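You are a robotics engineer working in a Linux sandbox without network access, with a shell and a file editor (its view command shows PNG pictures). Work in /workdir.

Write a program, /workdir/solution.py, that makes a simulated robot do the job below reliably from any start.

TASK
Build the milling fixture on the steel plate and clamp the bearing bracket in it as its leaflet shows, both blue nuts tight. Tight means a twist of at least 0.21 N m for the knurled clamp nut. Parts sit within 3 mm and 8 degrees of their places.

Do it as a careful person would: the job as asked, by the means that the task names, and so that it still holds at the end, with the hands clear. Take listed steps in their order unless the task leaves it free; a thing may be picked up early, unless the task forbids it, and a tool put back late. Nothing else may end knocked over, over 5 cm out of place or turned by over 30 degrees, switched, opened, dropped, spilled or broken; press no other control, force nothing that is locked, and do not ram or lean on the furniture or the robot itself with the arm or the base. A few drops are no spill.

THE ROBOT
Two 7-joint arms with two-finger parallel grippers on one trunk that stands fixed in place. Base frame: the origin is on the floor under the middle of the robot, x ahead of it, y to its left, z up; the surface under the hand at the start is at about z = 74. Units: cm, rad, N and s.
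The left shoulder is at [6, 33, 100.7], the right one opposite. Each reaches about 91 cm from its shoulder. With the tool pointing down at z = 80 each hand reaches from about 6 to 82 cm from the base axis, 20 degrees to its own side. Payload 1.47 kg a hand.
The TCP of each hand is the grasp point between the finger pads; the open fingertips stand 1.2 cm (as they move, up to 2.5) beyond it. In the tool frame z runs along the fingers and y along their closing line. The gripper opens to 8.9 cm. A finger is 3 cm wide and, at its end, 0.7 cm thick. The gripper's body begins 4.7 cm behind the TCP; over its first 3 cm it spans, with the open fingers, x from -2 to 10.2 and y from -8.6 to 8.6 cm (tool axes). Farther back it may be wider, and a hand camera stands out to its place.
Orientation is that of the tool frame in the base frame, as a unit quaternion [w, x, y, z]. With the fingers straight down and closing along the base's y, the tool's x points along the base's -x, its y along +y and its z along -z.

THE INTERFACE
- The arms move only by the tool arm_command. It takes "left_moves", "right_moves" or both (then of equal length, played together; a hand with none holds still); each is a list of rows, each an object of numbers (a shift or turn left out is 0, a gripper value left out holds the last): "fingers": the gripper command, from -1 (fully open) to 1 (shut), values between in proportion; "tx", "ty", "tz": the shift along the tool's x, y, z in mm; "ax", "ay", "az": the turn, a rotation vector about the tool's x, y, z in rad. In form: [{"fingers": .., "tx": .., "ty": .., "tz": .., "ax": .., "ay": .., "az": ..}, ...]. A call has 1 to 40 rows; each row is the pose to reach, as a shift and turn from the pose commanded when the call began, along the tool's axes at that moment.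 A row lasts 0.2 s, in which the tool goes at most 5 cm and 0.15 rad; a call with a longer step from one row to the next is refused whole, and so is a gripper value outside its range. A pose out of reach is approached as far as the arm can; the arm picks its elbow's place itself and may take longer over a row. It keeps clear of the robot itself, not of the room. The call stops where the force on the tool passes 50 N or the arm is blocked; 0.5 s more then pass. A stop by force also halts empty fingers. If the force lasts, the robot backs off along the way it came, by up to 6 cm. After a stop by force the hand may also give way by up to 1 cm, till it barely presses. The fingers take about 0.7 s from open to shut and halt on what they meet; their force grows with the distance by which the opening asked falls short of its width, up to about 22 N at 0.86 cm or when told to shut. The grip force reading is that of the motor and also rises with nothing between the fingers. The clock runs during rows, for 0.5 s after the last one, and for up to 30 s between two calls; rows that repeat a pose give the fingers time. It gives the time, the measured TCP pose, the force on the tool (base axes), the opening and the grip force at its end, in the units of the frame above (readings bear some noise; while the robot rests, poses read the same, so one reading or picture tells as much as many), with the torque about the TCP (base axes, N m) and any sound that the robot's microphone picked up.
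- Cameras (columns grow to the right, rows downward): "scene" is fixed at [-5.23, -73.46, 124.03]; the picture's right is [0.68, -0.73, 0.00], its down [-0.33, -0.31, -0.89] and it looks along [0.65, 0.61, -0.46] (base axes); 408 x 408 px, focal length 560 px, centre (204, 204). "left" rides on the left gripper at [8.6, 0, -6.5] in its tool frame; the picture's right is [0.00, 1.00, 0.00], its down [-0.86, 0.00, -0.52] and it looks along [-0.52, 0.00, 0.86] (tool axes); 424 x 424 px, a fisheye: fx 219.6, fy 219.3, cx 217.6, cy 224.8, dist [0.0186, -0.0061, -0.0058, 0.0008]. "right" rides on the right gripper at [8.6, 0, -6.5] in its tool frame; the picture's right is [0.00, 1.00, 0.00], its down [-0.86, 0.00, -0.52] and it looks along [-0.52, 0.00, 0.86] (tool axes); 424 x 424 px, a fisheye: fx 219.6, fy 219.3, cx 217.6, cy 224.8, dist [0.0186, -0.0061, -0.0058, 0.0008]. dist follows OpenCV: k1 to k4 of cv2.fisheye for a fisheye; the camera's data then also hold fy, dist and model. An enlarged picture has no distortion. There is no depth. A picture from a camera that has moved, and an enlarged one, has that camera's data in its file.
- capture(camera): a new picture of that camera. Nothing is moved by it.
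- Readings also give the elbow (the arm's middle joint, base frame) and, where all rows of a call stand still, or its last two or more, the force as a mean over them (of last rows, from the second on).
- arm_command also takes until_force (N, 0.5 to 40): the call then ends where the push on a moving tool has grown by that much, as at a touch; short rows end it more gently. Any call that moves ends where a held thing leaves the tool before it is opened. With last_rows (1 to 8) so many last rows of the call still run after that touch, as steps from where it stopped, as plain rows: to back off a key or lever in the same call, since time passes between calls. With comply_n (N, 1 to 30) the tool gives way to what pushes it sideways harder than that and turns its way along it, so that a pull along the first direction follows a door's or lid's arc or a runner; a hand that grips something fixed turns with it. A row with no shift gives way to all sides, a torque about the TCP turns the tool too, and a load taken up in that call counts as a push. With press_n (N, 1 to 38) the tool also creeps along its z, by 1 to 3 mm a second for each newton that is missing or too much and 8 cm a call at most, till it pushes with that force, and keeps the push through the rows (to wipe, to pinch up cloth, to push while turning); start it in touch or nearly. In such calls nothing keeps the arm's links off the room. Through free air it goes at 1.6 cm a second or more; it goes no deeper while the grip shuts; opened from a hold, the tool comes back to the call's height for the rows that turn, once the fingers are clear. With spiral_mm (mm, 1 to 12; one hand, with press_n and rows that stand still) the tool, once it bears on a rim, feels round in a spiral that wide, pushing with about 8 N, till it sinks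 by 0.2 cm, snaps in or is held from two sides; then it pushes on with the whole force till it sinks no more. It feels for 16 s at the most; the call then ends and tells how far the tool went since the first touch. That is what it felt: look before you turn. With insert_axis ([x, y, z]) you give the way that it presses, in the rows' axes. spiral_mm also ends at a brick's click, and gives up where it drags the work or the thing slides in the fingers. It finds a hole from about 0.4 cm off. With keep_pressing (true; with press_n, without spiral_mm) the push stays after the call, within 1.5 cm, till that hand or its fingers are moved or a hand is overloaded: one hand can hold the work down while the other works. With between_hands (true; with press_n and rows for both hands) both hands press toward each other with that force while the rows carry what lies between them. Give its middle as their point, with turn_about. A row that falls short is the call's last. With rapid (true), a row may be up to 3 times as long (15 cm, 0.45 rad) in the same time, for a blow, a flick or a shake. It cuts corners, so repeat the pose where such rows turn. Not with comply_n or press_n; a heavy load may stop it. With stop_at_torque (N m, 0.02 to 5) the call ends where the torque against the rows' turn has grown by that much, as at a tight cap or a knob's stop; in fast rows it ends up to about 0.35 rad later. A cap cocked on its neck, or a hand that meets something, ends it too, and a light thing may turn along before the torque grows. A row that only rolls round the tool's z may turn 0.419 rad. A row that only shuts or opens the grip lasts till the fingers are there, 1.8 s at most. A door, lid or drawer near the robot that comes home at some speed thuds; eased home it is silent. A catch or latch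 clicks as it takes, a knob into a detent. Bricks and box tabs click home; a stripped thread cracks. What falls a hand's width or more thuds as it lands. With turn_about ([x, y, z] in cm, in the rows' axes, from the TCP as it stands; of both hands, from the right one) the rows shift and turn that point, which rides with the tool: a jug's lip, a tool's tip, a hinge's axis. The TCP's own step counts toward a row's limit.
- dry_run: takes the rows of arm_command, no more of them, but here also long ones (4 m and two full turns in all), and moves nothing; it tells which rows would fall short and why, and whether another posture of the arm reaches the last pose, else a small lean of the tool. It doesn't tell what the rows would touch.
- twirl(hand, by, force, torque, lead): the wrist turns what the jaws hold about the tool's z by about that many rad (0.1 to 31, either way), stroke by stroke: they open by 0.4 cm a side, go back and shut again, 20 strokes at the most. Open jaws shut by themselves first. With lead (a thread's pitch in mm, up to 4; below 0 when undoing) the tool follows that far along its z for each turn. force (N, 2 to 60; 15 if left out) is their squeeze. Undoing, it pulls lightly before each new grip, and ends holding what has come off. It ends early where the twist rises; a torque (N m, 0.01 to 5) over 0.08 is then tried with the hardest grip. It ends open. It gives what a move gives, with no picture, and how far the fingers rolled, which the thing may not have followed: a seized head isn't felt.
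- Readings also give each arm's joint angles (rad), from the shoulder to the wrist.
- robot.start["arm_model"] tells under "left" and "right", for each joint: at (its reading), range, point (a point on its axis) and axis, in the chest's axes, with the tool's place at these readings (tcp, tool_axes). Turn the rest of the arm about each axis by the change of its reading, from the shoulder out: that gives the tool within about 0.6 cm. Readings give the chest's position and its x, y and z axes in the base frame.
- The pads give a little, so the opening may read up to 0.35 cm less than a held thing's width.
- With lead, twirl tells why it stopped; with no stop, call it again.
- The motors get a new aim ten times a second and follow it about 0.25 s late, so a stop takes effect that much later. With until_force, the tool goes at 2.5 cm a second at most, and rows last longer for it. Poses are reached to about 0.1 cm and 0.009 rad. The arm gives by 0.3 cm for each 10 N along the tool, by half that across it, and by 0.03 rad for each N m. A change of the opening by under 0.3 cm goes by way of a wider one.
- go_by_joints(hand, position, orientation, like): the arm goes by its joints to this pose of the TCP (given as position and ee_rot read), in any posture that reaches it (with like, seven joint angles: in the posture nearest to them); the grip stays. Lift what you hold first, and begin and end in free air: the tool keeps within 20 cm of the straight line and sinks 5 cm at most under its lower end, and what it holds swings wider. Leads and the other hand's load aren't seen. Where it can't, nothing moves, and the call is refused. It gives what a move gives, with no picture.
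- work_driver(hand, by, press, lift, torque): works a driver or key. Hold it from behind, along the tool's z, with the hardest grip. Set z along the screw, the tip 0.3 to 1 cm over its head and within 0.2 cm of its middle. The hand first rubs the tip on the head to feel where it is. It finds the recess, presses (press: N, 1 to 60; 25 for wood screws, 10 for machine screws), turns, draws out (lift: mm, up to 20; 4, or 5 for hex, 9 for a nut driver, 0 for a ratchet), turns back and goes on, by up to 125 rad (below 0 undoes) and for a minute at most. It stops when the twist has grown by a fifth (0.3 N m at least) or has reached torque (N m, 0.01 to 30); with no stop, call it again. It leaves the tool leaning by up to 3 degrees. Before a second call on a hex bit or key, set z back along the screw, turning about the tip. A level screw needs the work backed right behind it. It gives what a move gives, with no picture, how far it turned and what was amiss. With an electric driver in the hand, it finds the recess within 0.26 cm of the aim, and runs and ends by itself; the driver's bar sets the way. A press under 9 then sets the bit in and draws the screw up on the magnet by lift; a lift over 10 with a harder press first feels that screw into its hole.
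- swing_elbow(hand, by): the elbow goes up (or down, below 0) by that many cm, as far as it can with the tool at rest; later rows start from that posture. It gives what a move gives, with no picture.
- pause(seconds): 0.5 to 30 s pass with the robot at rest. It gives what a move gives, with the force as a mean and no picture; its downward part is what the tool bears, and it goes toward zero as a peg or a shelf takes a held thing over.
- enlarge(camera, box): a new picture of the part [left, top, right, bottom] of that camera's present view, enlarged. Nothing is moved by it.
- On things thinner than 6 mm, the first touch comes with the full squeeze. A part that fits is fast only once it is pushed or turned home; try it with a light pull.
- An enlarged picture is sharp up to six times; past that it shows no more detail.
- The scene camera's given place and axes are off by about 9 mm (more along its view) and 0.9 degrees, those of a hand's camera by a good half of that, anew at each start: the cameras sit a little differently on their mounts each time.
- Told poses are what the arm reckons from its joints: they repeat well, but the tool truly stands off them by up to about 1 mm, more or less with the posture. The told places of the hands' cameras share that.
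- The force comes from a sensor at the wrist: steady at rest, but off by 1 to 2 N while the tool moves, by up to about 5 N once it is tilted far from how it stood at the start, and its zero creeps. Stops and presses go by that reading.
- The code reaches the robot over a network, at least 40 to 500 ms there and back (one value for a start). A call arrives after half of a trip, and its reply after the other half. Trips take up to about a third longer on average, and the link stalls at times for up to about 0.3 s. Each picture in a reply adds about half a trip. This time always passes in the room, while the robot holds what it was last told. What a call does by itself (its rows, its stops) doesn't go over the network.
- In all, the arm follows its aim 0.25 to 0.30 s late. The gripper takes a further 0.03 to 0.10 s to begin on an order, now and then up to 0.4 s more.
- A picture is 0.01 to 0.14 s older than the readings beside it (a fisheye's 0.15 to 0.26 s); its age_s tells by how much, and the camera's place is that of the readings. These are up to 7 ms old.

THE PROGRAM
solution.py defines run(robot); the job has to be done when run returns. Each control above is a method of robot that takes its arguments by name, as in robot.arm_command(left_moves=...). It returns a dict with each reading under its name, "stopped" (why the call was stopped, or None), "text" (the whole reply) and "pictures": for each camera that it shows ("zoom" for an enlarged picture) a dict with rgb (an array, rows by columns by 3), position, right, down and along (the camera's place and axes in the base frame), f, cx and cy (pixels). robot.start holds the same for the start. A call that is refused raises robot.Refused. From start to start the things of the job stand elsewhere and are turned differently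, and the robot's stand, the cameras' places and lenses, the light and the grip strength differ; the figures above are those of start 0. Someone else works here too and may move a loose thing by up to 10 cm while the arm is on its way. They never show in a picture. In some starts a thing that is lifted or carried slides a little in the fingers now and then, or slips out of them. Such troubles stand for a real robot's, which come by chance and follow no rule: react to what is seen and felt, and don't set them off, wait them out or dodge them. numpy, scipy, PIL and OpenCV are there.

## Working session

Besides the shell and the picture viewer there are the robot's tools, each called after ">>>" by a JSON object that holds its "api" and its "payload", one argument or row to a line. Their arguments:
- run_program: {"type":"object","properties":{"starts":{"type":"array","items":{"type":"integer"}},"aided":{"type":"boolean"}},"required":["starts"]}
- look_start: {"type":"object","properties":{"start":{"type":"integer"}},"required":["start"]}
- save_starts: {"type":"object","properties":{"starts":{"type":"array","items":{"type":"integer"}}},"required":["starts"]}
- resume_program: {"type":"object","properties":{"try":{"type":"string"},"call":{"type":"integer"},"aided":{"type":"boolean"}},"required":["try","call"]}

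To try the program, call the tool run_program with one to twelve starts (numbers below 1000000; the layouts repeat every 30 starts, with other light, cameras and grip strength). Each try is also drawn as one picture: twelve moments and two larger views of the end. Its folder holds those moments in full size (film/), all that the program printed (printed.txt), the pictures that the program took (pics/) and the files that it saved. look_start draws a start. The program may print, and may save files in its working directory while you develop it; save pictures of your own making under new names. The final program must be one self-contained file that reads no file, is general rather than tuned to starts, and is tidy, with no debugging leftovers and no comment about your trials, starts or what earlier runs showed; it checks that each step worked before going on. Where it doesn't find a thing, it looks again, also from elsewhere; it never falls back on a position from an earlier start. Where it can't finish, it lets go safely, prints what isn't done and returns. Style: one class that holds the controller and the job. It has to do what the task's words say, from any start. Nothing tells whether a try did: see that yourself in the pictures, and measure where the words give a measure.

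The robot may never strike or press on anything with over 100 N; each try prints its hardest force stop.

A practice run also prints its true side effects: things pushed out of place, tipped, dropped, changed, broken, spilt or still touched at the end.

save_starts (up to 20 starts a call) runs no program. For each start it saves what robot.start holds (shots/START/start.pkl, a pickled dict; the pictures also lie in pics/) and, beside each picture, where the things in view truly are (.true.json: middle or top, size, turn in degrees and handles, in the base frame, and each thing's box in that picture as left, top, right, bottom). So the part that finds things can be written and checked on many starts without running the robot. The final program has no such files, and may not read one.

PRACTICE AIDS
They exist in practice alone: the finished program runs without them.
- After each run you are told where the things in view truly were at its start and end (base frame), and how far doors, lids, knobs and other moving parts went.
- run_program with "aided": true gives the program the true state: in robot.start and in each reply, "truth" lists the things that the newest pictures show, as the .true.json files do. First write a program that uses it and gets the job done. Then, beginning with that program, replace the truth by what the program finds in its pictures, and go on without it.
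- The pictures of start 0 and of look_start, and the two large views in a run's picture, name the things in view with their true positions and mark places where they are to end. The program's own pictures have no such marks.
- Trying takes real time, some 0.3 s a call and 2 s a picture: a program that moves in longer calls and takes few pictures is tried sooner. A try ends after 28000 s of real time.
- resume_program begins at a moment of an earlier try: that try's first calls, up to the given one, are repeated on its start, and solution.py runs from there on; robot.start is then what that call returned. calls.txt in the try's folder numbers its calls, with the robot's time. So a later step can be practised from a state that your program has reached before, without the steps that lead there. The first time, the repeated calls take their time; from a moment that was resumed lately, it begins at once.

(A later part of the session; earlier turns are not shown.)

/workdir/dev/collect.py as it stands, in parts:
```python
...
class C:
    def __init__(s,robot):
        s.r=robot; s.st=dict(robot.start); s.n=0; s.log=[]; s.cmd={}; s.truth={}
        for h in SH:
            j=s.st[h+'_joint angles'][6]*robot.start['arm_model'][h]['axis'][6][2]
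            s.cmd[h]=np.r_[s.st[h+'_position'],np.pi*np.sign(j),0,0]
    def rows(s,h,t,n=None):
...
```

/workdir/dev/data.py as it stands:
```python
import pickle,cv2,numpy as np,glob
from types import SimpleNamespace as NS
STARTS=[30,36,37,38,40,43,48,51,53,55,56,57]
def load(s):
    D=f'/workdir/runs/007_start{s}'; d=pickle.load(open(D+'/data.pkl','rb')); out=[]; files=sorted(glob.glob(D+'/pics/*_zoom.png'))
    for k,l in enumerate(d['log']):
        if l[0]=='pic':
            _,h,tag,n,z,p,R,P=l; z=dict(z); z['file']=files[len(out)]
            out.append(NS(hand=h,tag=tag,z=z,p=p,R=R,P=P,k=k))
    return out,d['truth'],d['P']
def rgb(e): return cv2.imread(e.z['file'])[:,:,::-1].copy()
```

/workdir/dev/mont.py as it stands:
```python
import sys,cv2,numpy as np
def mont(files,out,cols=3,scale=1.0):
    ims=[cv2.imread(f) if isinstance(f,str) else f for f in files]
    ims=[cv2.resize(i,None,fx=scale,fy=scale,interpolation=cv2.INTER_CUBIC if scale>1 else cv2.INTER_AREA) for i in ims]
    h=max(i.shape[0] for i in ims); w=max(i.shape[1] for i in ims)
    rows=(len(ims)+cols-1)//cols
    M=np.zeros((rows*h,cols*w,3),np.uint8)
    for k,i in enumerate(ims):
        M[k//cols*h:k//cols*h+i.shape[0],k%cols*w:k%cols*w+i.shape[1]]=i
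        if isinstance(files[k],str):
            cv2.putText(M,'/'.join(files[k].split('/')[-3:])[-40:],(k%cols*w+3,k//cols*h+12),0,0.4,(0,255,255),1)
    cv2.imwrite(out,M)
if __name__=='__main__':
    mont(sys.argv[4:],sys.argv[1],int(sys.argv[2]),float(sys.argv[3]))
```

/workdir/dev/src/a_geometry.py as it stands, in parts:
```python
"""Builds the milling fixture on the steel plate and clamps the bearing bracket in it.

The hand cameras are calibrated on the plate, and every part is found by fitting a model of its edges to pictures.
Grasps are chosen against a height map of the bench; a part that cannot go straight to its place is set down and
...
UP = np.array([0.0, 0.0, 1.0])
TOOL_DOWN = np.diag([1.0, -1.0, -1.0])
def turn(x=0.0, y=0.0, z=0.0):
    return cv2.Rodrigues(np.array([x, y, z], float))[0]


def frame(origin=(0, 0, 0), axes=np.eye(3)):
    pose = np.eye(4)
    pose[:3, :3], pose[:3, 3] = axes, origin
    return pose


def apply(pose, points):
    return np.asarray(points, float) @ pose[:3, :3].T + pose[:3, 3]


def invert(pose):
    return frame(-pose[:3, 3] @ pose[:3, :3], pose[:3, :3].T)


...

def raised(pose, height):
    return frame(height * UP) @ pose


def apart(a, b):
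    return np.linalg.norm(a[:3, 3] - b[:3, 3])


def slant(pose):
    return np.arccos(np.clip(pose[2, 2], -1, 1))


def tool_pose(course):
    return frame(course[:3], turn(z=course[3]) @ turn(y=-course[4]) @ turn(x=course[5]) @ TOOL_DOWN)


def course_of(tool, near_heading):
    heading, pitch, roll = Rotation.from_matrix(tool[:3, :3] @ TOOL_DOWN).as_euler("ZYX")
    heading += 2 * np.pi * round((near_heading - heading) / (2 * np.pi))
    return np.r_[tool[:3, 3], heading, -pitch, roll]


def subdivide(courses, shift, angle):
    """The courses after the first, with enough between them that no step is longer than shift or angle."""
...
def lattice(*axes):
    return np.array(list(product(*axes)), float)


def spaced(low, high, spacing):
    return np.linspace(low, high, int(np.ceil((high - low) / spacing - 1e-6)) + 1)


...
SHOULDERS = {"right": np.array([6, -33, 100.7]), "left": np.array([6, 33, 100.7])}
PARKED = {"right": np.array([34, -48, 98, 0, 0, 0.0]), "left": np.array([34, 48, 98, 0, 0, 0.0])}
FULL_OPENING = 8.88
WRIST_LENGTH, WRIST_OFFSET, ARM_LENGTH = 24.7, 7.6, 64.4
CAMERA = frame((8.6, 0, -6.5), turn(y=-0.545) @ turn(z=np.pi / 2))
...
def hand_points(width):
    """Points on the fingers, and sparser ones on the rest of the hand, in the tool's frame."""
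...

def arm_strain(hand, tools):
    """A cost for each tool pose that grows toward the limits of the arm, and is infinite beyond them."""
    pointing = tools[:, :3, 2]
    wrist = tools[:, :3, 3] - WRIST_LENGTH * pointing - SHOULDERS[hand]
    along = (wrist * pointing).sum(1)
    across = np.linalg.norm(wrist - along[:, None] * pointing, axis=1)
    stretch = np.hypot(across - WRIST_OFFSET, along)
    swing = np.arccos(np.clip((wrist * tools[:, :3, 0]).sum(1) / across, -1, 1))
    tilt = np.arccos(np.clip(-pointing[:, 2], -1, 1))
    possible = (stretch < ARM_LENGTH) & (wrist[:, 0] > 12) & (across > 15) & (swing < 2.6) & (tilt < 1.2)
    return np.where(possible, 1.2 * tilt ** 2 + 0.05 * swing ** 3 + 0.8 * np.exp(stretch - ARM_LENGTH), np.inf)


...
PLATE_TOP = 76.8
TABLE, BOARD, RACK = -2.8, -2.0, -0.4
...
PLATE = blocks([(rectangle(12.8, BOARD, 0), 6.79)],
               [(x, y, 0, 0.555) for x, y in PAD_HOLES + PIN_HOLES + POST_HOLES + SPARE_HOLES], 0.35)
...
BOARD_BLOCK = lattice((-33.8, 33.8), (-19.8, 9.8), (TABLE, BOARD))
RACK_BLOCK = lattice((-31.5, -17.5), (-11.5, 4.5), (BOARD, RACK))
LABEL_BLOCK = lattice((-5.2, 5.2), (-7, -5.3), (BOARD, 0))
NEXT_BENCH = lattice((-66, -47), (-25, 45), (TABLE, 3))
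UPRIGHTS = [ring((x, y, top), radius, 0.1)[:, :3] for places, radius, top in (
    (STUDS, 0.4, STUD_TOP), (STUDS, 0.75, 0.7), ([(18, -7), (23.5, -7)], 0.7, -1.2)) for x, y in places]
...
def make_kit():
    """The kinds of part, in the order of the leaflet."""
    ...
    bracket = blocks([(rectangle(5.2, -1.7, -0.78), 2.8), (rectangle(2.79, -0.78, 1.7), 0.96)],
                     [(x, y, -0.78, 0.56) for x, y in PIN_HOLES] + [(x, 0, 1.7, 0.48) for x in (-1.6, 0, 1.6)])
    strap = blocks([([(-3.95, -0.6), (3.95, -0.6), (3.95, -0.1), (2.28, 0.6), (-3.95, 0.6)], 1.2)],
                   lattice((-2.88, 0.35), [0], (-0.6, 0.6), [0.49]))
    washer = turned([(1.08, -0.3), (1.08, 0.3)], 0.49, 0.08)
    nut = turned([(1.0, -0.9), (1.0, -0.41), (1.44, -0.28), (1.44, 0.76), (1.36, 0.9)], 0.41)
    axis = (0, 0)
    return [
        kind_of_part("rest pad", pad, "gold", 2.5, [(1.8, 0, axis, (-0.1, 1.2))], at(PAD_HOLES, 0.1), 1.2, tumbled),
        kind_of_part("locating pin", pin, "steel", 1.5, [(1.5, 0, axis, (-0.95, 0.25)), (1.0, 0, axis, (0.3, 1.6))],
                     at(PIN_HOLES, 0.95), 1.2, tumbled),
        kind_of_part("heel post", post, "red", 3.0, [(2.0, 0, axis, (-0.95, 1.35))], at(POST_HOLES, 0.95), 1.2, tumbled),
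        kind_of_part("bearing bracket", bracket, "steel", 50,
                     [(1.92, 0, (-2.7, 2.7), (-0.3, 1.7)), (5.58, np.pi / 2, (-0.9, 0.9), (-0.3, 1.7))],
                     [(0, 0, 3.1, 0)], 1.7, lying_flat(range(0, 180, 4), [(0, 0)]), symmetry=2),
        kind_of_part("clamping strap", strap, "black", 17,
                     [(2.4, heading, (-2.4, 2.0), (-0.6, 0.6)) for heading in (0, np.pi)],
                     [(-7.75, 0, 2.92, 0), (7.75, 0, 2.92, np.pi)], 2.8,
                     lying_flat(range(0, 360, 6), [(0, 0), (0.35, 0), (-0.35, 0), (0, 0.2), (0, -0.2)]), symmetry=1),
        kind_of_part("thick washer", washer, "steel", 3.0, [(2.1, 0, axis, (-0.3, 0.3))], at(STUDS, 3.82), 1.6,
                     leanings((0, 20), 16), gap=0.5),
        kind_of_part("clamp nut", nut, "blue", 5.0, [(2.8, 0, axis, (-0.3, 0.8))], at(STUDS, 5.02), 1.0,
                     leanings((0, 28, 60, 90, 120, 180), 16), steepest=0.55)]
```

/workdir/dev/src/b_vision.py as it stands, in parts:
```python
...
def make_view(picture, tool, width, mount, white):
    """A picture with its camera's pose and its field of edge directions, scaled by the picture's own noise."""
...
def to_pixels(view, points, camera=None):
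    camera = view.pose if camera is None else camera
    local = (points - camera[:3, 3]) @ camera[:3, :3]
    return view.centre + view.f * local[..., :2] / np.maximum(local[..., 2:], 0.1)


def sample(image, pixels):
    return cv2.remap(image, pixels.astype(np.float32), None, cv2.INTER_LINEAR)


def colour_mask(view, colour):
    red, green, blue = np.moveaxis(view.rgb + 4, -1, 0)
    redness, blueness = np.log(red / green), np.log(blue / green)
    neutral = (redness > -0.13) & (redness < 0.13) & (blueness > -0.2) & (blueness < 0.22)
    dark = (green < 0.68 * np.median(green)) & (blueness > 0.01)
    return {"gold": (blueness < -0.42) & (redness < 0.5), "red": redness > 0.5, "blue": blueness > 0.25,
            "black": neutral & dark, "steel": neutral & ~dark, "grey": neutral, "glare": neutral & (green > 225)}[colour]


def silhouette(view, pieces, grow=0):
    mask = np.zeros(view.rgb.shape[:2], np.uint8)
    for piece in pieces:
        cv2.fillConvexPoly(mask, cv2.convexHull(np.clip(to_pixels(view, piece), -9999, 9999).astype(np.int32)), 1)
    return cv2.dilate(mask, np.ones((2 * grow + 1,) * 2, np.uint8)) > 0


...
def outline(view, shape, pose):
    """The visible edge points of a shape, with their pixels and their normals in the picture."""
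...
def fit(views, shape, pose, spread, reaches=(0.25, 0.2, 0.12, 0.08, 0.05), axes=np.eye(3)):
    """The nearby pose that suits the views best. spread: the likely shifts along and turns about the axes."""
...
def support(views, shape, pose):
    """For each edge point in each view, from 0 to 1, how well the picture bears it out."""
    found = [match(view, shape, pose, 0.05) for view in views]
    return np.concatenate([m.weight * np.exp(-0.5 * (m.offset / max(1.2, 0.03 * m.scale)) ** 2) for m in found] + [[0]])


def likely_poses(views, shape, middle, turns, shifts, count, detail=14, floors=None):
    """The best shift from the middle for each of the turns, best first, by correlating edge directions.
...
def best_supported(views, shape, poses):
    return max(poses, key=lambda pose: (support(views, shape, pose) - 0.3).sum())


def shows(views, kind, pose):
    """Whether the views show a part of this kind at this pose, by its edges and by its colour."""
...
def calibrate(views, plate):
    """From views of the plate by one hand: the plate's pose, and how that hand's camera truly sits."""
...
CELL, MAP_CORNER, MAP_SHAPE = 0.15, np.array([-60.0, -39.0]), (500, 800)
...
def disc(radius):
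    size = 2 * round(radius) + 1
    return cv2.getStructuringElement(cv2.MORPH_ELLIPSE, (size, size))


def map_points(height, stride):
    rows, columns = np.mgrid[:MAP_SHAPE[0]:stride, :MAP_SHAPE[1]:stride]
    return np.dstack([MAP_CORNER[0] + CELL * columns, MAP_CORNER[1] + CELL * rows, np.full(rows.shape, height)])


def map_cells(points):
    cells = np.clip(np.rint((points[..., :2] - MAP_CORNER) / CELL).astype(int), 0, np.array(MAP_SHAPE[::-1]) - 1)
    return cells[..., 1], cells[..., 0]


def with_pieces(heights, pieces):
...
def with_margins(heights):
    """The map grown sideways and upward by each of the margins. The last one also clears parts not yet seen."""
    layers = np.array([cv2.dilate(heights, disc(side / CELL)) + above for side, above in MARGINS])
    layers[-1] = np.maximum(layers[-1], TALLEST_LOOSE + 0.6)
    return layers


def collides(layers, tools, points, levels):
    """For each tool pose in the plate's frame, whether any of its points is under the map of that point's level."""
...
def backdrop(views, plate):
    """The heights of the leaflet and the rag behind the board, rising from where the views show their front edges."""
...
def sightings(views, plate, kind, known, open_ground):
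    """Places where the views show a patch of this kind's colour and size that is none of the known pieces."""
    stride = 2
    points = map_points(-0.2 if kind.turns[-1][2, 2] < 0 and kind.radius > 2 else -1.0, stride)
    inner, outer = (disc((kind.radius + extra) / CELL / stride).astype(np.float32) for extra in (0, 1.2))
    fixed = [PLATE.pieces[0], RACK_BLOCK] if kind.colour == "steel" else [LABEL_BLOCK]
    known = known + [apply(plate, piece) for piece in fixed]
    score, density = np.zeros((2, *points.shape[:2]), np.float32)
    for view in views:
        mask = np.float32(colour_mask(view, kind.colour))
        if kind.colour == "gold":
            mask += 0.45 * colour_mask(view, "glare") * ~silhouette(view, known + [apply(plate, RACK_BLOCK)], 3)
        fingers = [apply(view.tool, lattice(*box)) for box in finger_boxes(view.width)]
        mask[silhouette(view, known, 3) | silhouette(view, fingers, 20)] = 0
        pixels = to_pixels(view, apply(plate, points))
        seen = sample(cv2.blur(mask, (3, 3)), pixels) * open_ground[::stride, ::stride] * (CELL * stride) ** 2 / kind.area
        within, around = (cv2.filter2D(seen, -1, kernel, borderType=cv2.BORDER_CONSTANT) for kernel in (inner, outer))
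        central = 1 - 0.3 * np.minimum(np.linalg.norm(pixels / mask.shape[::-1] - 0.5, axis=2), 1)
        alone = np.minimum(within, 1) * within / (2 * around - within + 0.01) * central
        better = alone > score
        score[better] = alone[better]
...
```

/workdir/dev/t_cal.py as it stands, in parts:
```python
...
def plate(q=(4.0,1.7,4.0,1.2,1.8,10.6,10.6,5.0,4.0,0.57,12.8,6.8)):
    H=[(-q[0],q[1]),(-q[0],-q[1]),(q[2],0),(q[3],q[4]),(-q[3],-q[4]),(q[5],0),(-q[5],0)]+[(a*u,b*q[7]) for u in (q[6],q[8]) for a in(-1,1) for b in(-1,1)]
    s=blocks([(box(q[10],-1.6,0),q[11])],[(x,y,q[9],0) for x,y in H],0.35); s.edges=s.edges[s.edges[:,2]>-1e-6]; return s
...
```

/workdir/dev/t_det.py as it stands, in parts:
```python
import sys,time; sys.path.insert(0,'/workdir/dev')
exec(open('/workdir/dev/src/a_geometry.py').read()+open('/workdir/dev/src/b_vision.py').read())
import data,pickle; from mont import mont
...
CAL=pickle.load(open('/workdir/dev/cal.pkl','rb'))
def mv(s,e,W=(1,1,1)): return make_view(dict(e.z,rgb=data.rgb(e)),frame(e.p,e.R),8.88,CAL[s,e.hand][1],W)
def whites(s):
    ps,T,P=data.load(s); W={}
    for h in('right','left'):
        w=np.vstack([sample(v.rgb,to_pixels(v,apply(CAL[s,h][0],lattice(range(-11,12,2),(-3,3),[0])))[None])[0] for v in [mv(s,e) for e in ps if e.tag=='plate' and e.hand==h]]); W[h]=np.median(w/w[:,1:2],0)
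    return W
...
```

```bash
cd /workdir/dev/src && python3 - <<'EOF'
s=open('b_vision.py').read()
s=s.replace('''            mask += 0.45 * colour_mask(view, "glare") * ~silhouette(view, known + [apply(plate, RACK_BLOCK)], 3)
''','''            mask += 0.45 * colour_mask(view, "glare") * ~silhouette(view, pale, 3)
''')
s=s.replace('''    fixed = [PLATE.pieces[0], RACK_BLOCK] if kind.colour == "steel" else [LABEL_BLOCK]
    known = known + [apply(plate, piece) for piece in fixed]
''','''    pale = [apply(plate, PLATE.pieces[0]), apply(plate, RACK_BLOCK)]
    known = known + (pale if kind.colour == "steel" else [apply(plate, LABEL_BLOCK)])
''')
s=s.replace('''        fingers = [apply''','''        if kind.colour == "steel":
            mask[silhouette(view, [apply(plate, LETTERING)])] *= 0.2
        fingers = [apply''')
s=s.replace('''points = map_points(-0.2 if kind.turns[-1][2, 2] < 0 and kind.radius > 2 else -1.0, stride)''','''points = map_points(-0.6, stride)''')
open('b_vision.py','w').write(s)
s=open('a_geometry.py').read()
s=s.replace('''NEXT_BENCH =''','''LETTERING = lattice((-6.6, 6.6), (-19.4, -17.4), [BOARD])
NEXT_BENCH =''').replace('pin, "steel", 1.5','pin, "steel", 1.0')
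open('a_geometry.py','w').write(s)
EOF
cat > c_robot.py <<'EOF'
# ---------------------------------------------------------------- the controller and the job

ROW_KEYS = ("tx", "ty", "tz", "ax", "ay", "az")
SEARCH_ORDER = ("clamp nut", "heel post", "clamping strap", "bearing bracket", "thick washer", "rest pad", "locating pin")
SURVEY = [(x, y) for i, x in enumerate((32, 16, 0, -16, -32)) for y in (-16, 6)[::(-1) ** i]]
TRIES_FOR_A_PLACE = 7
TIGHT, TIGHTEN_TO, THREAD_PITCH = 0.21, 0.33, 1.25


class FixtureBuilder:
    """Drives the robot through the job. A step that does not work out raises RuntimeError and is tried afresh."""

    def __init__(self, robot):
        self.robot = robot
        self.readings = dict(robot.start)
        self.kit = make_kit()
        self.commanded = {}
        for hand in SHOULDERS:
            roll = robot.start[hand + "_joint angles"][6] * robot.start["arm_model"][hand]["axis"][6][2]
            self.commanded[hand] = course_of(self.tool(hand), np.pi * np.sign(roll))
        self.hand = "right"
        self.mount = {hand: np.eye(4) for hand in SHOULDERS}
        self.white = {hand: np.ones(3) for hand in SHOULDERS}
        self.plate = frame((66, -4, PLATE_TOP), turn(z=-np.pi / 2))
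        self.bench = with_pieces(np.full(MAP_SHAPE, TABLE, np.float32), [BOARD_BLOCK, RACK_BLOCK, PLATE.pieces[0]])
        self.backdrop = np.float32(TABLE + np.clip(2.4 * (map_points(0, 1)[..., 1] - 11.5), 0, 27))
        self.parts = []
        self.held = None
        self.barred = []
        self.tight = set()

    # ------------------------------------------------------------ moving

    def tool(self, hand=None):
        w, x, y, z = self.readings[(hand or self.hand) + "_ee_rot"]
        return frame(self.readings[(hand or self.hand) + "_position"], Rotation.from_quat([x, y, z, w]).as_matrix())

    def reading(self, name):
        return self.readings[f"{self.hand}_{name}"]

    def rows(self, courses):
        start = invert(tool_pose(self.commanded[self.hand]))
        steps = [start @ tool_pose(course) for course in courses]
        return [dict(zip(ROW_KEYS, np.r_[10 * step[:3, 3], Rotation.from_matrix(step[:3, :3]).as_rotvec()].tolist()))
                for step in steps]

    def command(self, control, aim=None, **arguments):
        """Calls a control of the robot and keeps track of the pose that the hand was last told."""
        try:
            reply = control(**arguments)
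        except self.robot.Refused as refusal:
            raise RuntimeError(f"a move was refused: {refusal}") from refusal
        self.readings.update(reply)
        measured = course_of(self.tool(), (self.commanded[self.hand] if aim is None else aim)[3])
        arrived = aim is not None and not reply["stopped"] and np.abs(measured - aim).max() < 0.25
        self.commanded[self.hand] = aim + 0.25 * (measured - aim) if arrived else measured
        return arrived

    def play(self, courses, **options):
        """Runs the hand through the courses, one to a row. Tells whether it arrived."""
        for first in range(0, len(courses), 40):
            some = courses[first:first + 40]
            if not self.command(self.robot.arm_command, some[-1], **{self.hand + "_moves": self.rows(some)}, **options):
                return False
        return True

    def glide(self, tool, pace=2.0, **options):
        """Goes straight to a nearby tool pose by pace cm a row."""
        start = self.commanded[self.hand]
        end = course_of(tool, start[3])
        return self.play(subdivide([start, end, end], pace, 0.1), **options)

    def set_fingers(self, width):
        fingers = float(np.clip(1 - 2 * width / FULL_OPENING, -1, 1))
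        self.command(self.robot.arm_command, self.commanded[self.hand], **{self.hand + "_moves": [{"fingers": fingers}] * 2})

    def bearing(self, point):
        return np.arctan2(*(point - SHOULDERS[self.hand])[1::-1])

    def route(self, end):
        """Waypoints to a course: up, across where nothing stands in the way and the arm reaches, and down."""
        start = self.commanded[self.hand]
        points = np.vstack(hand_points(self.reading("gripper_width")))
        if self.held:
            points = np.vstack([points, apply(self.held.grip, self.held.kind.shape.edges[::4, :3])])
        layers = self.obstacles(self.held)
        for inward, lift in product((0, 7, 15), (0, 1.5, 3, 5, 8, 12)):
            tops = [np.r_[course[:2], max(start[2], end[2]) + lift, course[3:]] for course in (start, end)]
            pulled = [top - inward * np.r_[np.cos(self.bearing(top[:3])), np.sin(self.bearing(top[:3])), 0, 0, 0, 0]
                      for top in tops]
            across = [tops[0], *(pulled if inward else []), tops[1]]
            tools = np.array([tool_pose(course) for course in subdivide([tops[0], *across], 1.5, 0.1)])
            strain = arm_strain(self.hand, tools, swing_limit=np.pi, slack=0.3)
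            if np.isfinite(strain).all() and not collides(layers, invert(self.plate) @ tools, points, 3).any():
                return [start, *across, end]
        return None

    def travel(self, tool, hand=None, onward=None):
        """Takes a hand to a tool pose, having made sure that the arm can get there and to the onward pose."""
        if hand not in (None, self.hand):
            self.park()
            self.hand = hand
        end = course_of(tool, self.bearing(tool[:3, 3]))
        waypoints = self.route(end)
        if waypoints is None or not self.reaches(waypoints + ([] if onward is None else [course_of(onward, end[3])])):
            self.barred.append((self.hand, tool if onward is None else onward))
            return False
        steps = subdivide(waypoints[:2], 2.5, 0.14) + subdivide(waypoints[1:-1], 4.5, 0.14)
        if not self.play(steps + subdivide([waypoints[-2]] * 2 + [end] * 2, 2.5, 0.14)):
            raise RuntimeError("the hand was stopped on its way")
        return True

    def reaches(self, waypoints):
        reply = self.robot.dry_run(**{self.hand + "_moves": self.rows(subdivide(waypoints, 30, 1.0))})
        return not reply.get(self.hand + " hand would fall short")

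    def park(self):
        if np.abs(self.commanded[self.hand] - PARKED[self.hand]).max() > 1 and not self.travel(tool_pose(PARKED[self.hand])):
            raise RuntimeError("the hand found no way back")

    # ------------------------------------------------------------ what stands where

    def pieces(self, without=None):
        return [apply(part.pose, piece) for part in self.parts if part is not without for piece in part.kind.shape.pieces]

    def obstacles(self, without=None):
        loose = [apply(invert(self.plate), piece) for piece in self.pieces(without)]
        return with_margins(with_pieces(np.maximum(self.bench, self.backdrop), [NEXT_BENCH, *UPRIGHTS, *loose]))

    def effort(self, hand, tools):
        cost = arm_strain(hand, tools)
        for barred_hand, barred in self.barred:
            if barred_hand == hand:
                alike = np.einsum("nij,ij->n", tools[:, :3, :3], barred[:3, :3]) > 1 + 2 * np.cos(0.3)
                cost[alike & (np.linalg.norm(tools[:, :3, 3] - barred[:3, 3], axis=1) < 3)] = np.inf
        return cost

    def clearance_cost(self, layers, tools, widths):
        """Nothing where the hand has room at all of these openings, more where it is tight, infinite where it has none."""
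        tools = invert(self.plate) @ tools
        cost = np.zeros(len(tools))
        for (fingers, body), (extra, penalty) in product(map(hand_points, widths), ((0, np.inf), (1, 0.4))):
            levels = np.repeat([extra, 1 + extra], [len(fingers), len(body)])
            still = np.flatnonzero(np.isfinite(cost))
            cost[still[collides(layers, tools[still], np.vstack([fingers, body]), levels)]] += penalty
        return cost

    # ------------------------------------------------------------ looking

    def look(self, point, radius):
        """An enlarged picture of what lies within radius of a point, by the working hand's camera."""
        lens = self.robot.start["pictures"][self.hand]
        x, y, z = apply(invert(self.tool() @ CAMERA @ self.mount[self.hand]), point)
        off_axis = np.hypot(x, y) + 1e-9
        middle = np.array([lens["cx"], lens["cy"]]) + lens["f"] * np.arctan2(off_axis, z) * np.array([x, y]) / off_axis
        half = max(35, lens["f"] * np.arctan(radius / np.hypot(off_axis, z)))
        box = np.clip(np.r_[middle - half, middle + half], 0, lens["rgb"].shape[0]).astype(int).tolist()
        picture = self.robot.enlarge(camera=self.hand, box=box)["pictures"]["zoom"]
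        return make_view(picture, self.tool(), self.reading("gripper_width"), self.mount[self.hand], self.white[self.hand])

    def view_from(self, point, offset, pitch, radius, hand=None, heading=None, swing=0.0):
        """Looks at a point with the tool as nearly as it can at this pitch and with the point at this offset from it."""
        layers = self.obstacles()
        options = lattice(np.arange(0, 1.01, 0.1), (1, 1.25, 1.5), (0, -0.3, 0.3, -0.7, 0.7, -1.3, 1.3))
        wish = np.abs(options - [pitch, 1, 0]) @ [3, 3, 1.5]
        choices = []
        for side in [hand] if hand else SHOULDERS:
            ahead = np.arctan2(*(point - SHOULDERS[side])[1::-1]) + swing if heading is None else heading
            tools = np.array([tool_pose([*point, ahead + aside, tilt, 0]) @ frame(-scale * np.array(offset))
                              for tilt, scale, aside in options])
            costs = wish + self.effort(side, tools) + 0.5 * (side != self.hand) + 0.05 * abs(point[1] - SHOULDERS[side][1])
            costs[collides(layers, invert(self.plate) @ tools, np.vstack(hand_points(FULL_OPENING)), 3)] = np.inf
            choices += [(cost, side, tool) for cost, tool in zip(costs, tools) if np.isfinite(cost)]
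        for _, side, tool in sorted(choices, key=lambda choice: choice[0])[:12]:
            if np.isfinite(self.effort(side, tool[None])[0]) and self.travel(tool, side):
                return self.look(point, radius)
        raise RuntimeError("no hand can get a view of that place")

    def find_plate(self):
        for x, y in ((48, -12), (52, -22), (52, 0)):
            end = np.array([x, y, 104, 0, 0.3, 0])
            self.play(subdivide([self.commanded[self.hand], end, end], 4.5, 0.14))
            middle = np.array([x + 18, y + 8, PLATE_TOP])
            view = overhead(self.look(middle, 32), middle, 36)
            guesses = likely_poses([view], PLATE, middle, [turn(z=a) for a in np.radians(np.arange(-111, -68, 3))],
                                   lattice(*[spaced(-24, 24, 0.2)] * 2, [0]), 3, detail=5)
            poses = [fit([view], PLATE, guess, [1, 1, 1, 0.02, 0.02, 0.05], (0.5, 0.4, 0.3, 0.2)) for guess in guesses]
            pose = best_supported([view], PLATE, poses)
            if support([view], PLATE, pose).mean() > 0.45:
                self.plate = frame((*pose[:2, 3], PLATE_TOP), turn(z=np.arctan2(pose[1, 0], pose[0, 0])))
                return
        raise RuntimeError("the plate was not found")

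    def calibrate_camera(self, hand):
        views = [self.view_from(self.plate[:3, 3], offset, pitch, 13, hand, swing=swing) for offset, pitch, swing in (
            ((1, 0, 14), 0.1, 0.7), ((0, 0, 18), 0.3, 0), ((2, 0, 13), 0.8, 0), ((1, 0, 14), 0.1, -0.7))]
        self.plate, self.mount[hand] = calibrate(views, self.plate)
        steel = apply(self.plate, lattice(range(-11, 12, 2), (-3, 3), [0]))[None]
        colours = np.vstack([sample(view.rgb, to_pixels(view, steel))[0] for view in views]) + 1
        self.white[hand] = self.white[hand] * np.median(colours / colours[:, 1:2], 0)

    def survey(self, spots):
        """Views from above of spots given in the plate's frame."""
        return [self.view_from(apply(self.plate, (x, y, BOARD)), (0, 0, 22), 0.3, 14.5, heading=0) for x, y in spots]

    def missing(self, kind):
        return len(kind.places) - sum(part.kind is kind for part in self.parts)

    def take_stock(self, views, kinds, patience):
        """Takes a close look at what the views hint at, till no part of these kinds is missing."""
        points = map_points(0, 1)
        open_ground = (cv2.dilate(self.backdrop, disc(2)) <= TABLE) & (points[..., 1] > -25.5) & (np.abs(points[..., 0]) < 45)
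        for kind in sorted(kinds, key=lambda kind: SEARCH_ORDER.index(kind.name)):
            if self.missing(kind):
                for _, spot in sightings(views, self.plate, kind, self.pieces(), open_ground)[:self.missing(kind) + patience]:
                    if self.missing(kind):
                        self.identify(kind, apply(self.plate, spot))

    def identify(self, kind, point):
        """Looks at a point from two sides, and notes the part if one of this kind lies there."""
        views = [self.view_from(point, (3, -5.5, 11), 0, kind.radius + 2)]
        views.append(self.view_from(point, (3, 5.5, 11), self.commanded[self.hand][4], kind.radius + 2, self.hand))
        pose = self.recognise(views, kind, point)
        if pose is not None and not any(apart(pose, part.pose) < 1.2 for part in self.parts if not part.placed):
            if not any(apart(pose, part.pose) < 0.8 for part in self.parts):
                self.parts.append(Record(kind=kind, pose=pose, placed=False, grip=None))

    def recognise(self, views, kind, point):
        around = self.bench[map_cells(apply(invert(self.plate), point) + lattice((-2, 0, 2), (-2, 0, 2), [0]))]
        shifts = lattice(*[spaced(-1.6, 1.6, 0.1)] * 2, spaced(-2.6, 3.4, 0.2))
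        guesses = likely_poses(views, kind.shape, point, [self.plate[:3, :3] @ axes for axes in kind.turns], shifts, 6,
                               floors=PLATE_TOP + np.array([around.min(), around.max() + 0.8]))
        pose = best_supported(views, kind.shape, [fit(views, kind.shape, guess, [0.5] * 3 + [0.15] * 3) for guess in guesses])
        level = np.sign(pose[2, 2])
        if abs(pose[2, 2]) > np.cos(0.25 if kind.round else 0.045):
            pose = frame(pose[:3, 3], turn(*np.cross(pose[:3, 2], level * UP)) @ pose[:3, :3])
            pose = fit(views, kind.shape, pose, [0.3, 0.3, 0.3, 1e-4, 1e-4, 0.05], (0.15, 0.1, 0.05))
        if not shows(views, kind, pose):
            return None
        corners = apply(invert(self.plate) @ pose, kind.shape.edges[:, :3])
        floor = with_pieces(self.bench, UPRIGHTS)[map_cells(corners)]
        gap = (corners[:, 2] - floor).min()
        return raised(pose, -gap) if abs(gap) < 0.35 else pose

    def search(self, kind, near=None):
        """Looks for the missing parts of a kind: first round where one was last, then all over the bench."""
        rounds = [[(x + dx, y + dy) for x, y in SURVEY] for dx, dy in ((7, 5), (-5, -3))]
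        if near is not None:
            x, y, _ = apply(invert(self.plate), near)
            rounds = [[(x, np.clip(y, -18, 7))]] + rounds
        for spots in rounds:
            if self.missing(kind):
                self.take_stock(self.survey(spots), [kind], patience=2 if len(spots) == 1 else 6)

    # ------------------------------------------------------------ planning

    def grasp_costs(self, hand, kind, pose, layers, opening, steepest=np.pi):
        """For a part at this pose, the cost of each grasp of its kind and the tool pose that has it."""
        grasps = kind.grasps
        tools = pose @ kind.spins[None] @ grasps.tools[:, None]
        costs = self.effort(hand, tools.reshape(-1, 4, 4)).reshape(tools.shape[:2])
        costs[tools[..., 2, 2] > -np.cos(steepest)] = np.inf
        costs += 3 * tools[..., 2, 1] ** 2
        for width in np.unique(grasps.widths):
            open_to = np.isfinite(costs) & (grasps.widths == width)[:, None]
            costs[open_to] += self.clearance_cost(layers, tools[open_to], (width + opening, width))
        best = costs.argmin(1)
        return Record(costs=costs.min(1), tools=tools[np.arange(len(best)), best])

    def resting_poses(self, part, lying):
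        """Where a part can be set down on the board to be taken afresh: upright, or else on its side."""
        kind = part.kind
        free = np.uint8(self.obstacles(part)[0] < BOARD + 0.2) * np.uint8(self.bench == BOARD)
        spots = lattice(range(-16, 17, 2), (-11, -13, -15), [0])
        room = CELL * cv2.distanceTransform(free, cv2.DIST_L2, 5)[map_cells(spots)]
        spot = spots[np.argmax(np.minimum(room, kind.radius + 3) - 0.03 * np.abs(apply(self.plate, spots)[:, 1]))]
        headings = [turn(z=a) for a in np.radians(np.arange(0, 360, 45))]
        attitudes = [heading @ turn(x=np.pi / 2) for heading in headings] if lying else headings[:1 if kind.round else 8]
        return [self.plate @ frame(spot + UP * (BOARD - (kind.points @ axes[2]).min()), axes) for axes in attitudes]

    def plan(self, kind, place):
        """The next move toward filling a place: which part, by which hand and grasp, and where to."""
        loose = [part for part in self.parts if part.kind is kind and not part.placed]
        goal = raised(self.plate @ place, kind.gap)
        options = []
        for part in loose:
            layers = self.obstacles(part)

            def table(pose, opening, steepest=np.pi):
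                return {hand: self.grasp_costs(hand, kind, pose, layers, opening, steepest) for hand in SHOULDERS}

            def link(source, target, extra=0.0):
                totals = {hand: source[hand].costs + target[hand].costs + kind.grasps.costs for hand in SHOULDERS}
                hand = min(totals, key=lambda side: totals[side].min())
                index = totals[hand].argmin()
                return Record(cost=totals[hand][index] + extra, part=part, hand=hand, tool=source[hand].tools[index],
                              width=kind.grasps.widths[index], rest=None)

            here, there = table(part.pose, 1.1), table(goal, 0.6, kind.steepest)
            best = link(here, there)
            for lying in (False, True):
                if best.cost > (8 if lying else 4):
                    for rest in self.resting_poses(part, lying):
                        between = table(rest, 1.1)
                        step = link(here, between, min(link(between, there).cost, 20) + 1)
                        if step.cost < best.cost:
                            best, step.rest = step, rest
            options.append(best)
        best = min(options, key=lambda option: option.cost, default=None)
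        if best is None or not np.isfinite(best.cost):
            raise RuntimeError(f"no {kind.name} was found that a hand can take")
        return best

    # ------------------------------------------------------------ taking and placing

    def pick(self, step):
        part, kind = step.part, step.part.kind
        closing = step.tool[:3, 1]
        away = (UP - closing[2] * closing) / np.sqrt(1 - closing[2] ** 2)
        lowest = apply(step.tool, hand_points(step.width)[0])[:, 2].min()
        back = frame(away * max(apply(part.pose, kind.points)[:, 2].max() + 1.2 - lowest, 2.5) / away[2])
        if not self.travel(back @ step.tool, step.hand, onward=step.tool):
            raise RuntimeError(f"the arm cannot take the {kind.name} that way")
        self.set_fingers(step.width + 1.1)
        view = self.look(part.pose[:3, 3], kind.radius + 1.2)
        seen = fit([view], kind.shape, part.pose, [0.3, 0.3, 0.01, 0.003, 0.003, 0.003 if kind.round else 0.03])
        if apart(seen, part.pose) > 0.45 or not shows([view], kind, seen):
            self.lose(part)
            raise RuntimeError(f"the {kind.name} is not where it was")
        tool = seen @ invert(part.pose) @ step.tool
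        part.pose = seen
        self.glide(back @ tool)
        if not self.glide(tool, 0.4, until_force=6) and apart(self.tool(), tool) > 0.2:
            self.barred.append((self.hand, step.tool))
            self.glide(back @ tool)
            raise RuntimeError(f"the hand met something on its way to the {kind.name}")
        self.set_fingers(0)
        if abs(self.reading("gripper_width") - step.width + 0.1) > 0.35:
            self.set_fingers(step.width + 1.1)
            self.glide(back @ tool)
            self.lose(part)
            raise RuntimeError(f"the fingers missed the {kind.name}")
        self.held, part.width = part, step.width
        part.grip = invert(self.tool()) @ part.pose
        part.grip[1, 3] = 0
        self.glide(back @ tool, 1.0)

    def lose(self, part):
        self.parts = [other for other in self.parts if other is not part]
        self.last_seen = part.pose[:3, 3]

    def check_hold(self):
        """Sees how the part really sits in the fingers."""
        part, kind, tool = self.held, self.held.kind, self.tool()
        part.pose = tool @ part.grip
        if self.reading("gripper_width") < part.width - 0.5:
            raise RuntimeError(f"the {kind.name} slipped out of the fingers")
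        view = self.look(part.pose[:3, 3], kind.radius + 1.2)
        spread = [0.1, 0.03, 0.1, 0.005, 0.05, 0.005]
        pose = fit([view], kind.shape, part.pose, spread, axes=tool[:3, :3])
        if not shows([view], kind, pose):
            turns = [turn(*(angle * tool[:3, 1])) @ part.pose[:3, :3] for angle in np.radians(np.arange(-42, 43, 6))]
            shifts = lattice(spaced(-1, 1, 0.07), [0], spaced(-1, 1, 0.07)) @ tool[:3, :3].T
            guesses = likely_poses([view], kind.shape, part.pose[:3, 3], turns, shifts, 4)
            pose = best_supported([view], kind.shape, [fit([view], kind.shape, guess, spread, axes=tool[:3, :3]) for guess in guesses])
            if not shows([view], kind, pose):
                raise RuntimeError(f"the {kind.name} does not show in the fingers")
        part.pose, part.grip = pose, invert(tool) @ pose

    def carry(self, goal, height, steepest=np.pi):
        """Brings the held part to this height over its goal, and gives the goal as turned to suit the hand."""
        part, kind = self.held, self.held.kind
        goals = goal @ kind.spins
        if kind.round:
            goals = goal @ np.array([frame(axes=turn(z=a)) for a in np.radians(np.arange(0, 360, 5))])
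        tools = goals @ invert(part.grip)
        room = self.clearance_cost(self.obstacles(part), tools, (part.width + 0.6, part.width))
        roomy = self.clearance_cost(self.obstacles(part), raised(tools, 0.3), (part.width + 0.6, part.width))
        for _ in range(6):
            costs = self.effort(self.hand, tools) + np.minimum(room, roomy + 2)
            best = costs.argmin()
            if np.isfinite(costs[best]) and self.travel(raised(tools[best], height), onward=tools[best]):
                return goals[best]
        raise RuntimeError(f"the arm cannot bring the {kind.name} there")

    def aim(self, goal):
        """The tool pose that puts the held part at the goal, with as little turning as its shape allows."""
        part = self.held
        if part.kind.round:
            between = goal[:3, :3].T @ self.tool()[:3, :3] @ part.grip[:3, :3]
            goal = goal @ frame(axes=turn(z=np.arctan2(between[1, 0] - between[0, 1], between[0, 0] + between[1, 1])))
        return goal @ invert(part.grip)

    def let_go(self, pose):
        part, self.held = self.held, None
        part.pose = pose
        self.set_fingers(part.width + 0.6)
        top = apply(pose, part.kind.points)[:, 2].max()
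        self.glide(raised(self.tool(), max(top + 1.2 - apply(self.tool(), hand_points(part.width)[0])[:, 2].min(), 2)), 0.8)

    def set_down(self, rest):
        """Puts the held part down on the board."""
        part = self.held
        rest = self.carry(rest, 1.5)
        self.check_hold()
        tool = self.aim(rest)
        self.glide(raised(tool, 0.5))
        self.glide(raised(tool, -0.5), 0.06, until_force=2.5)
        landed = self.tool() @ part.grip
        self.let_go(frame((*landed[:2, 3], rest[2, 3]), rest[:3, :3]))

    def plate_as_seen(self):
        """The plate's pose by the camera where it is now, which takes out the arm's own errors."""
        view = self.look(self.plate[:3, 3], 15)
        pose = fit([view], PLATE, self.plate, [0.15, 0.15, 0.1, 0.004, 0.004, 0.006], (0.4, 0.3, 0.2, 0.12, 0.08))
        return pose

    def insert(self, place):
        """Puts the held part in its place on the plate."""
        part, kind = self.held, self.held.kind
        goal = self.carry(raised(self.plate @ place, kind.gap), kind.entry - kind.gap + 0.8)
        self.check_hold()
        goal = self.plate_as_seen() @ invert(self.plate) @ goal
        tool = self.aim(goal)
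        self.glide(raised(tool, kind.entry - kind.gap + 0.4))
        self.glide(raised(tool, -0.3 if not kind.gap else 0), 0.12, until_force=6)
        if self.tool()[2, 3] - tool[2, 3] > 0.35:
            self.feel_in()
        if self.tool()[2, 3] - tool[2, 3] > 0.35:
            self.glide(raised(tool, kind.entry + 0.8))
            raise RuntimeError(f"the {kind.name} did not go home")
        self.let_go(self.plate @ place)
        self.confirm(part)

    def feel_in(self):
        downward = (-UP @ self.tool()[:3, :3]).tolist()
        self.command(self.robot.arm_command, **{self.hand + "_moves": [{}] * 3}, press_n=10, spiral_mm=4, insert_axis=downward)

    def confirm(self, part):
        view = self.look(part.pose[:3, 3], part.kind.radius + 1.2)
        seen = fit([view], part.kind.shape, part.pose, [0.2, 0.2, 0.02, 0.03, 0.03, 0.03])
        if apart(seen, part.pose) > 0.35 or not shows([view], part.kind, seen):
            self.lose(part)
            raise RuntimeError(f"the {part.kind.name} does not show in its place")
        part.placed = True

    # ------------------------------------------------------------ the job

    def recover(self):
        """After a step that failed: puts down what the hand still holds, or notes that it is gone."""
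        part = self.held
        if part and self.reading("gripper_width") > part.width - 0.5:
            self.set_down(self.resting_poses(part, False)[0])
        elif part:
            part.pose, self.held = self.tool() @ part.grip, None
            self.lose(part)

    def fill(self, kind, place):
        for _ in range(TRIES_FOR_A_PLACE):
            try:
                self.recover()
                if self.missing(kind):
                    self.search(kind, self.last_seen)
                step = self.plan(kind, place)
                self.pick(step)
                if step.rest is None:
                    self.insert(place)
                    return
                self.set_down(step.rest)
            except RuntimeError as trouble:
                print(f"Trying again: {trouble}.")
        raise RuntimeError(f"a {kind.name} could not be put in its place")

    def prepare(self):
        self.last_seen = None
        self.hand = "left"
        self.play(subdivide([self.commanded["left"], PARKED["left"]], 4.5, 0.14))
        self.hand = "right"
        self.find_plate()
        for hand in ("left", "right"):
            self.calibrate_camera(hand)
        views = self.survey(SURVEY)
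        self.backdrop = backdrop(views, self.plate)
        self.take_stock(views, self.kit, patience=4)

    def build(self):
        try:
            self.prepare()
            for kind in self.kit:
                for place in kind.places:
                    self.fill(kind, place)
        except RuntimeError as trouble:
            print(f"Not finished: {trouble}.")
        self.park()


def run(robot):
    FixtureBuilder(robot).build()
EOF
python3 - <<'EOF'
s=open('a_geometry.py').read()
s=s.replace('def arm_strain(hand, tools):','def arm_strain(hand, tools, swing_limit=2.6, slack=0.0):')
s=s.replace('(stretch < ARM_LENGTH) & (wrist[:, 0] > 12) & (across > 15) & (swing < 2.6) & (tilt < 1.2)','(stretch < ARM_LENGTH + slack) & (wrist[:, 0] > 12) & (across > 15) & (swing <= swing_limit) & (tilt < 1.2 + slack)')
s=s.replace('''def raised(pose, height):''','''def raised(pose, height):''')
open('a_geometry.py','w').write(s)
s=open('b_vision.py').read()
s=s.replace('''def colour_mask(view''','''def overhead(view, middle, radius, size=480):
    """The view as if its camera looked straight down, cut to what lies within radius of a point."""
    pose = frame(view.pose[:3, 3], TOOL_DOWN)
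    x, y, depth = apply(invert(pose), middle)
    f = size * depth / (2 * radius)
    centre = size / 2 - f * np.array([x, y]) / depth
    rays = np.dstack([*((np.mgrid[:size, :size][::-1] - centre[:, None, None] + 0.5) / f), np.ones((size, size))])
    pixels = to_pixels(view, apply(pose, 50 * rays)).astype(np.float32)
    picture = dict(rgb=cv2.remap(view.rgb, pixels, None, cv2.INTER_LINEAR, borderMode=cv2.BORDER_REFLECT), f=f, cx=centre[0],
                   cy=centre[1], position=pose[:3, 3], right=pose[:3, 0], down=pose[:3, 1], along=pose[:3, 2])
    return make_view(picture, view.tool, view.width, np.eye(4), np.ones(3))


def colour_mask(view''')
open('b_vision.py','w').write(s)
EOF
cd /workdir/dev && cat > lib.py <<'EOF'
import glob
exec(''.join(open(f).read() for f in sorted(glob.glob('/workdir/dev/src/[abc]_*.py'))))
np.set_printoptions(precision=2,suppress=True,linewidth=200)
EOF
cat > t_id.py <<'EOF'
import sys,time; sys.path.insert(0,'/workdir/dev')
from t_det import mv,whites,CAL,data,mont
from lib import *
import pickle
class R: start=pickle.load(open('/workdir/shots/0/start.pkl','rb'))
B=FixtureBuilder(R)
def draw(v,sh,p):
    im=np.uint8(np.clip(v.rgb[...,::-1],0,255)).copy()
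    for u in outline(v,sh,p)[1]: cv2.circle(im,(int(u[0]+.5),int(u[1]+.5)),1,(0,255,255),-1)
    return im
if __name__=='__main__':
  rng=np.random.default_rng(0); res={}; L=[]
  for s in map(int,sys.argv[1:]):
    ps,T,P=data.load(s); W=whites(s); B.plate=CAL[s,'right'][0]
    e=ps[0]; v=make_view(dict(e.z,rgb=data.rgb(e)),frame(e.p,e.R),8.88,np.eye(4),np.ones(3)); middle=np.array([66,-4,76.8]); t=time.time(); view=overhead(v,middle,36)
    guesses = likely_poses([view], PLATE, middle, [turn(z=a) for a in np.radians(np.arange(-111, -68, 3))],lattice(*[spaced(-24, 24, 0.2)] * 2, [0]), 3, detail=5)
    poses = [fit([view], PLATE, guess, [1, 1, 1, 0.02, 0.02, 0.05], (0.5, 0.4, 0.3, 0.2)) for guess in guesses]; pose = best_supported([view], PLATE, poses)
    print(s,'plate',pose[:3,3]-P,'%.2f %.1fs'%(support([view],PLATE,pose).mean(),time.time()-t))
    ps=[e for e in ps if isinstance(e.tag,dict)]
    for a,b in zip(ps[::2],ps[1::2]):
        if b.k>{37:74,56:74,57:58}.get(s,999): continue
        t=a.tag; k=[k for k in B.kit if k.name.split()[-1]==t['name'].split()[-1]][0]; vs=[mv(s,e,W[e.hand]) for e in (a,b)]
        g=np.array([*t['centre'][:2],76.2])+rng.uniform(-1,1,3)*[.8,.8,0]; t0=time.time()
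        p=B.recognise(vs,k,g)
        if p is None: print(s,k.name,t['centre'],t['tilt'],'none'); L+=[np.uint8(vs[0].rgb[...,::-1].clip(0,255))]; continue
        d=p[:3,3]-t['centre']; tl=np.degrees(slant(p))-t['tilt']; yaw=(np.degrees(np.arctan2(p[1,0],p[0,0]))-t['yaw']+180+90)%(180 if 'brack' in k.name else 360)-90
        if np.abs(d).max()>.27 or abs(tl)>4 or (not k.round and abs(yaw)>4): print(s,k.name,t['centre'],t['tilt'],d,'%.0f %.0f'%(tl,yaw)); L+=[draw(v,k.shape,p) for v in vs]
        res.setdefault(k.name,[]).append([*d,tl,time.time()-t0])
  for k,r in res.items(): print(k,len(r),np.median(r,0),np.std(r,0))
  if L: mont(L[:16],f'/workdir/dev/m{sys.argv[1]}.png',4,1)
EOF
python3 t_id.py 30 36 37 38 40 43 > /tmp/a.txt 2>&1 & python3 t_id.py 48 51 53 55 56 57 > /tmp/b.txt 2>&1; wait; cat /tmp/a.txt /tmp/b.txt
```

```text
30 plate [-0.57  0.77  0.27] 0.89 0.5s
36 plate [ 0.55 -0.46  0.43] 0.90 0.4s
36 clamp nut [51.1, -23.2, 75.0] 6 [0.07 0.04 0.08] -6 -53
37 plate [ 0.38 -0.14  1.22] 0.91 0.5s
38 plate [ 0.11  0.12 -0.06] 0.92 0.4s
38 heel post [74.9, 24.5, 77.0] 0 [-0.1  -0.08  0.34] 0 113
40 plate [-0.45  0.01  0.3 ] 0.92 0.5s
40 clamp nut [74.3, -48.4, 75.3] 60 none
43 plate [ 0.48 -0.17  0.58] 0.91 0.5s
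43 heel post [73.1, 17.1, 77.0] 0 [-0.01  0.15  0.33] 0 9
43 locating pin [80.3, 21.3, 74.7] 90 [0.18 0.36 0.06] -1 90
bearing bracket 6 [0.04 0.02 0.   0.   1.59] [0.06 0.09 0.   0.   0.11]
clamping strap 12 [ 0.11 -0.    0.    0.    4.93] [0.09 0.09 0.04 1.33 0.49]
thick washer 12 [ 0.15 -0.03  0.    0.    0.23] [0.06 0.09 0.   0.   0.05]
clamp nut 11 [ 0.11 -0.03  0.    0.    0.52] [0.07 0.08 0.03 1.73 0.09]
locating pin 10 [0.01 0.08 0.05 0.   0.81] [0.09 0.13 0.01 0.24 0.09]
heel post 10 [ 0.03  0.04 -0.05  0.    0.78] [0.11 0.09 0.15 0.29 0.09]
rest pad 16 [0.04 0.02 0.   0.   0.7 ] [0.1  0.08 0.   0.05 0.09]
48 plate [ 0.2  -0.2   0.14] 0.91 0.4s
48 clamping strap [66.2, -32.1, 75.3] 16 [-0.1   0.01  0.21] -7 1
48 clamping strap [39.4, -1.9, 74.6] 0 [0.06 0.03 0.23] 11 1
51 plate [0.12 0.29 0.87] 0.89 0.5s
51 heel post [85.4, 26.3, 77.0] 0 [ 0.06 -0.01  0.41] 0 119
51 heel post [74.3, 45.1, 76.2] 0 [ 0.02 -0.08  0.49] 0 215
53 plate [ 0.13  0.1  -0.26] 0.93 0.5s
55 plate [ 0.48  0.27 -0.11] 0.92 0.4s
56 plate [ 0.59 -0.58  0.29] 0.92 0.5s
56 clamping strap [63.1, -32.9, 75.1] 15 [0.32 0.06 0.06] 0 -1
56 locating pin [39.0, 4.9, 74.7] 90 none
57 plate [-0.15 -0.7  -0.59] 0.91 0.5s
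clamping strap 11 [ 0.01 -0.05  0.01  0.    4.81] [0.14 0.08 0.08 4.04 0.49]
clamp nut 11 [ 0.07  0.01 -0.    0.    0.71] [0.14 0.05 0.02 0.72 0.11]
thick washer 12 [ 0.09 -0.03 -0.    0.    0.24] [0.11 0.04 0.01 0.02 0.04]
heel post 8 [ 0.   -0.03 -0.05  0.    0.73] [0.1  0.09 0.22 0.02 0.11]
locating pin 8 [0.03 0.01 0.05 0.   0.85] [0.07 0.09 0.   0.   0.13]
rest pad 12 [ 0.06  0.01 -0.    0.    0.67] [0.1  0.08 0.   0.   0.12]
bearing bracket 5 [-0.01 -0.03 -0.    0.    1.7 ] [0.07 0.07 0.01 0.   0.15]
```

```bash
cd /workdir/dev && python3 -c "
from mont import *
a=cv2.imread('m30.png');b=cv2.imread('m48.png');cv2.imwrite('m.png',cv2.resize(np.vstack([a,b]),None,fx=.85,fy=.85,interpolation=cv2.INTER_AREA))"
```

```text
(no output)
```

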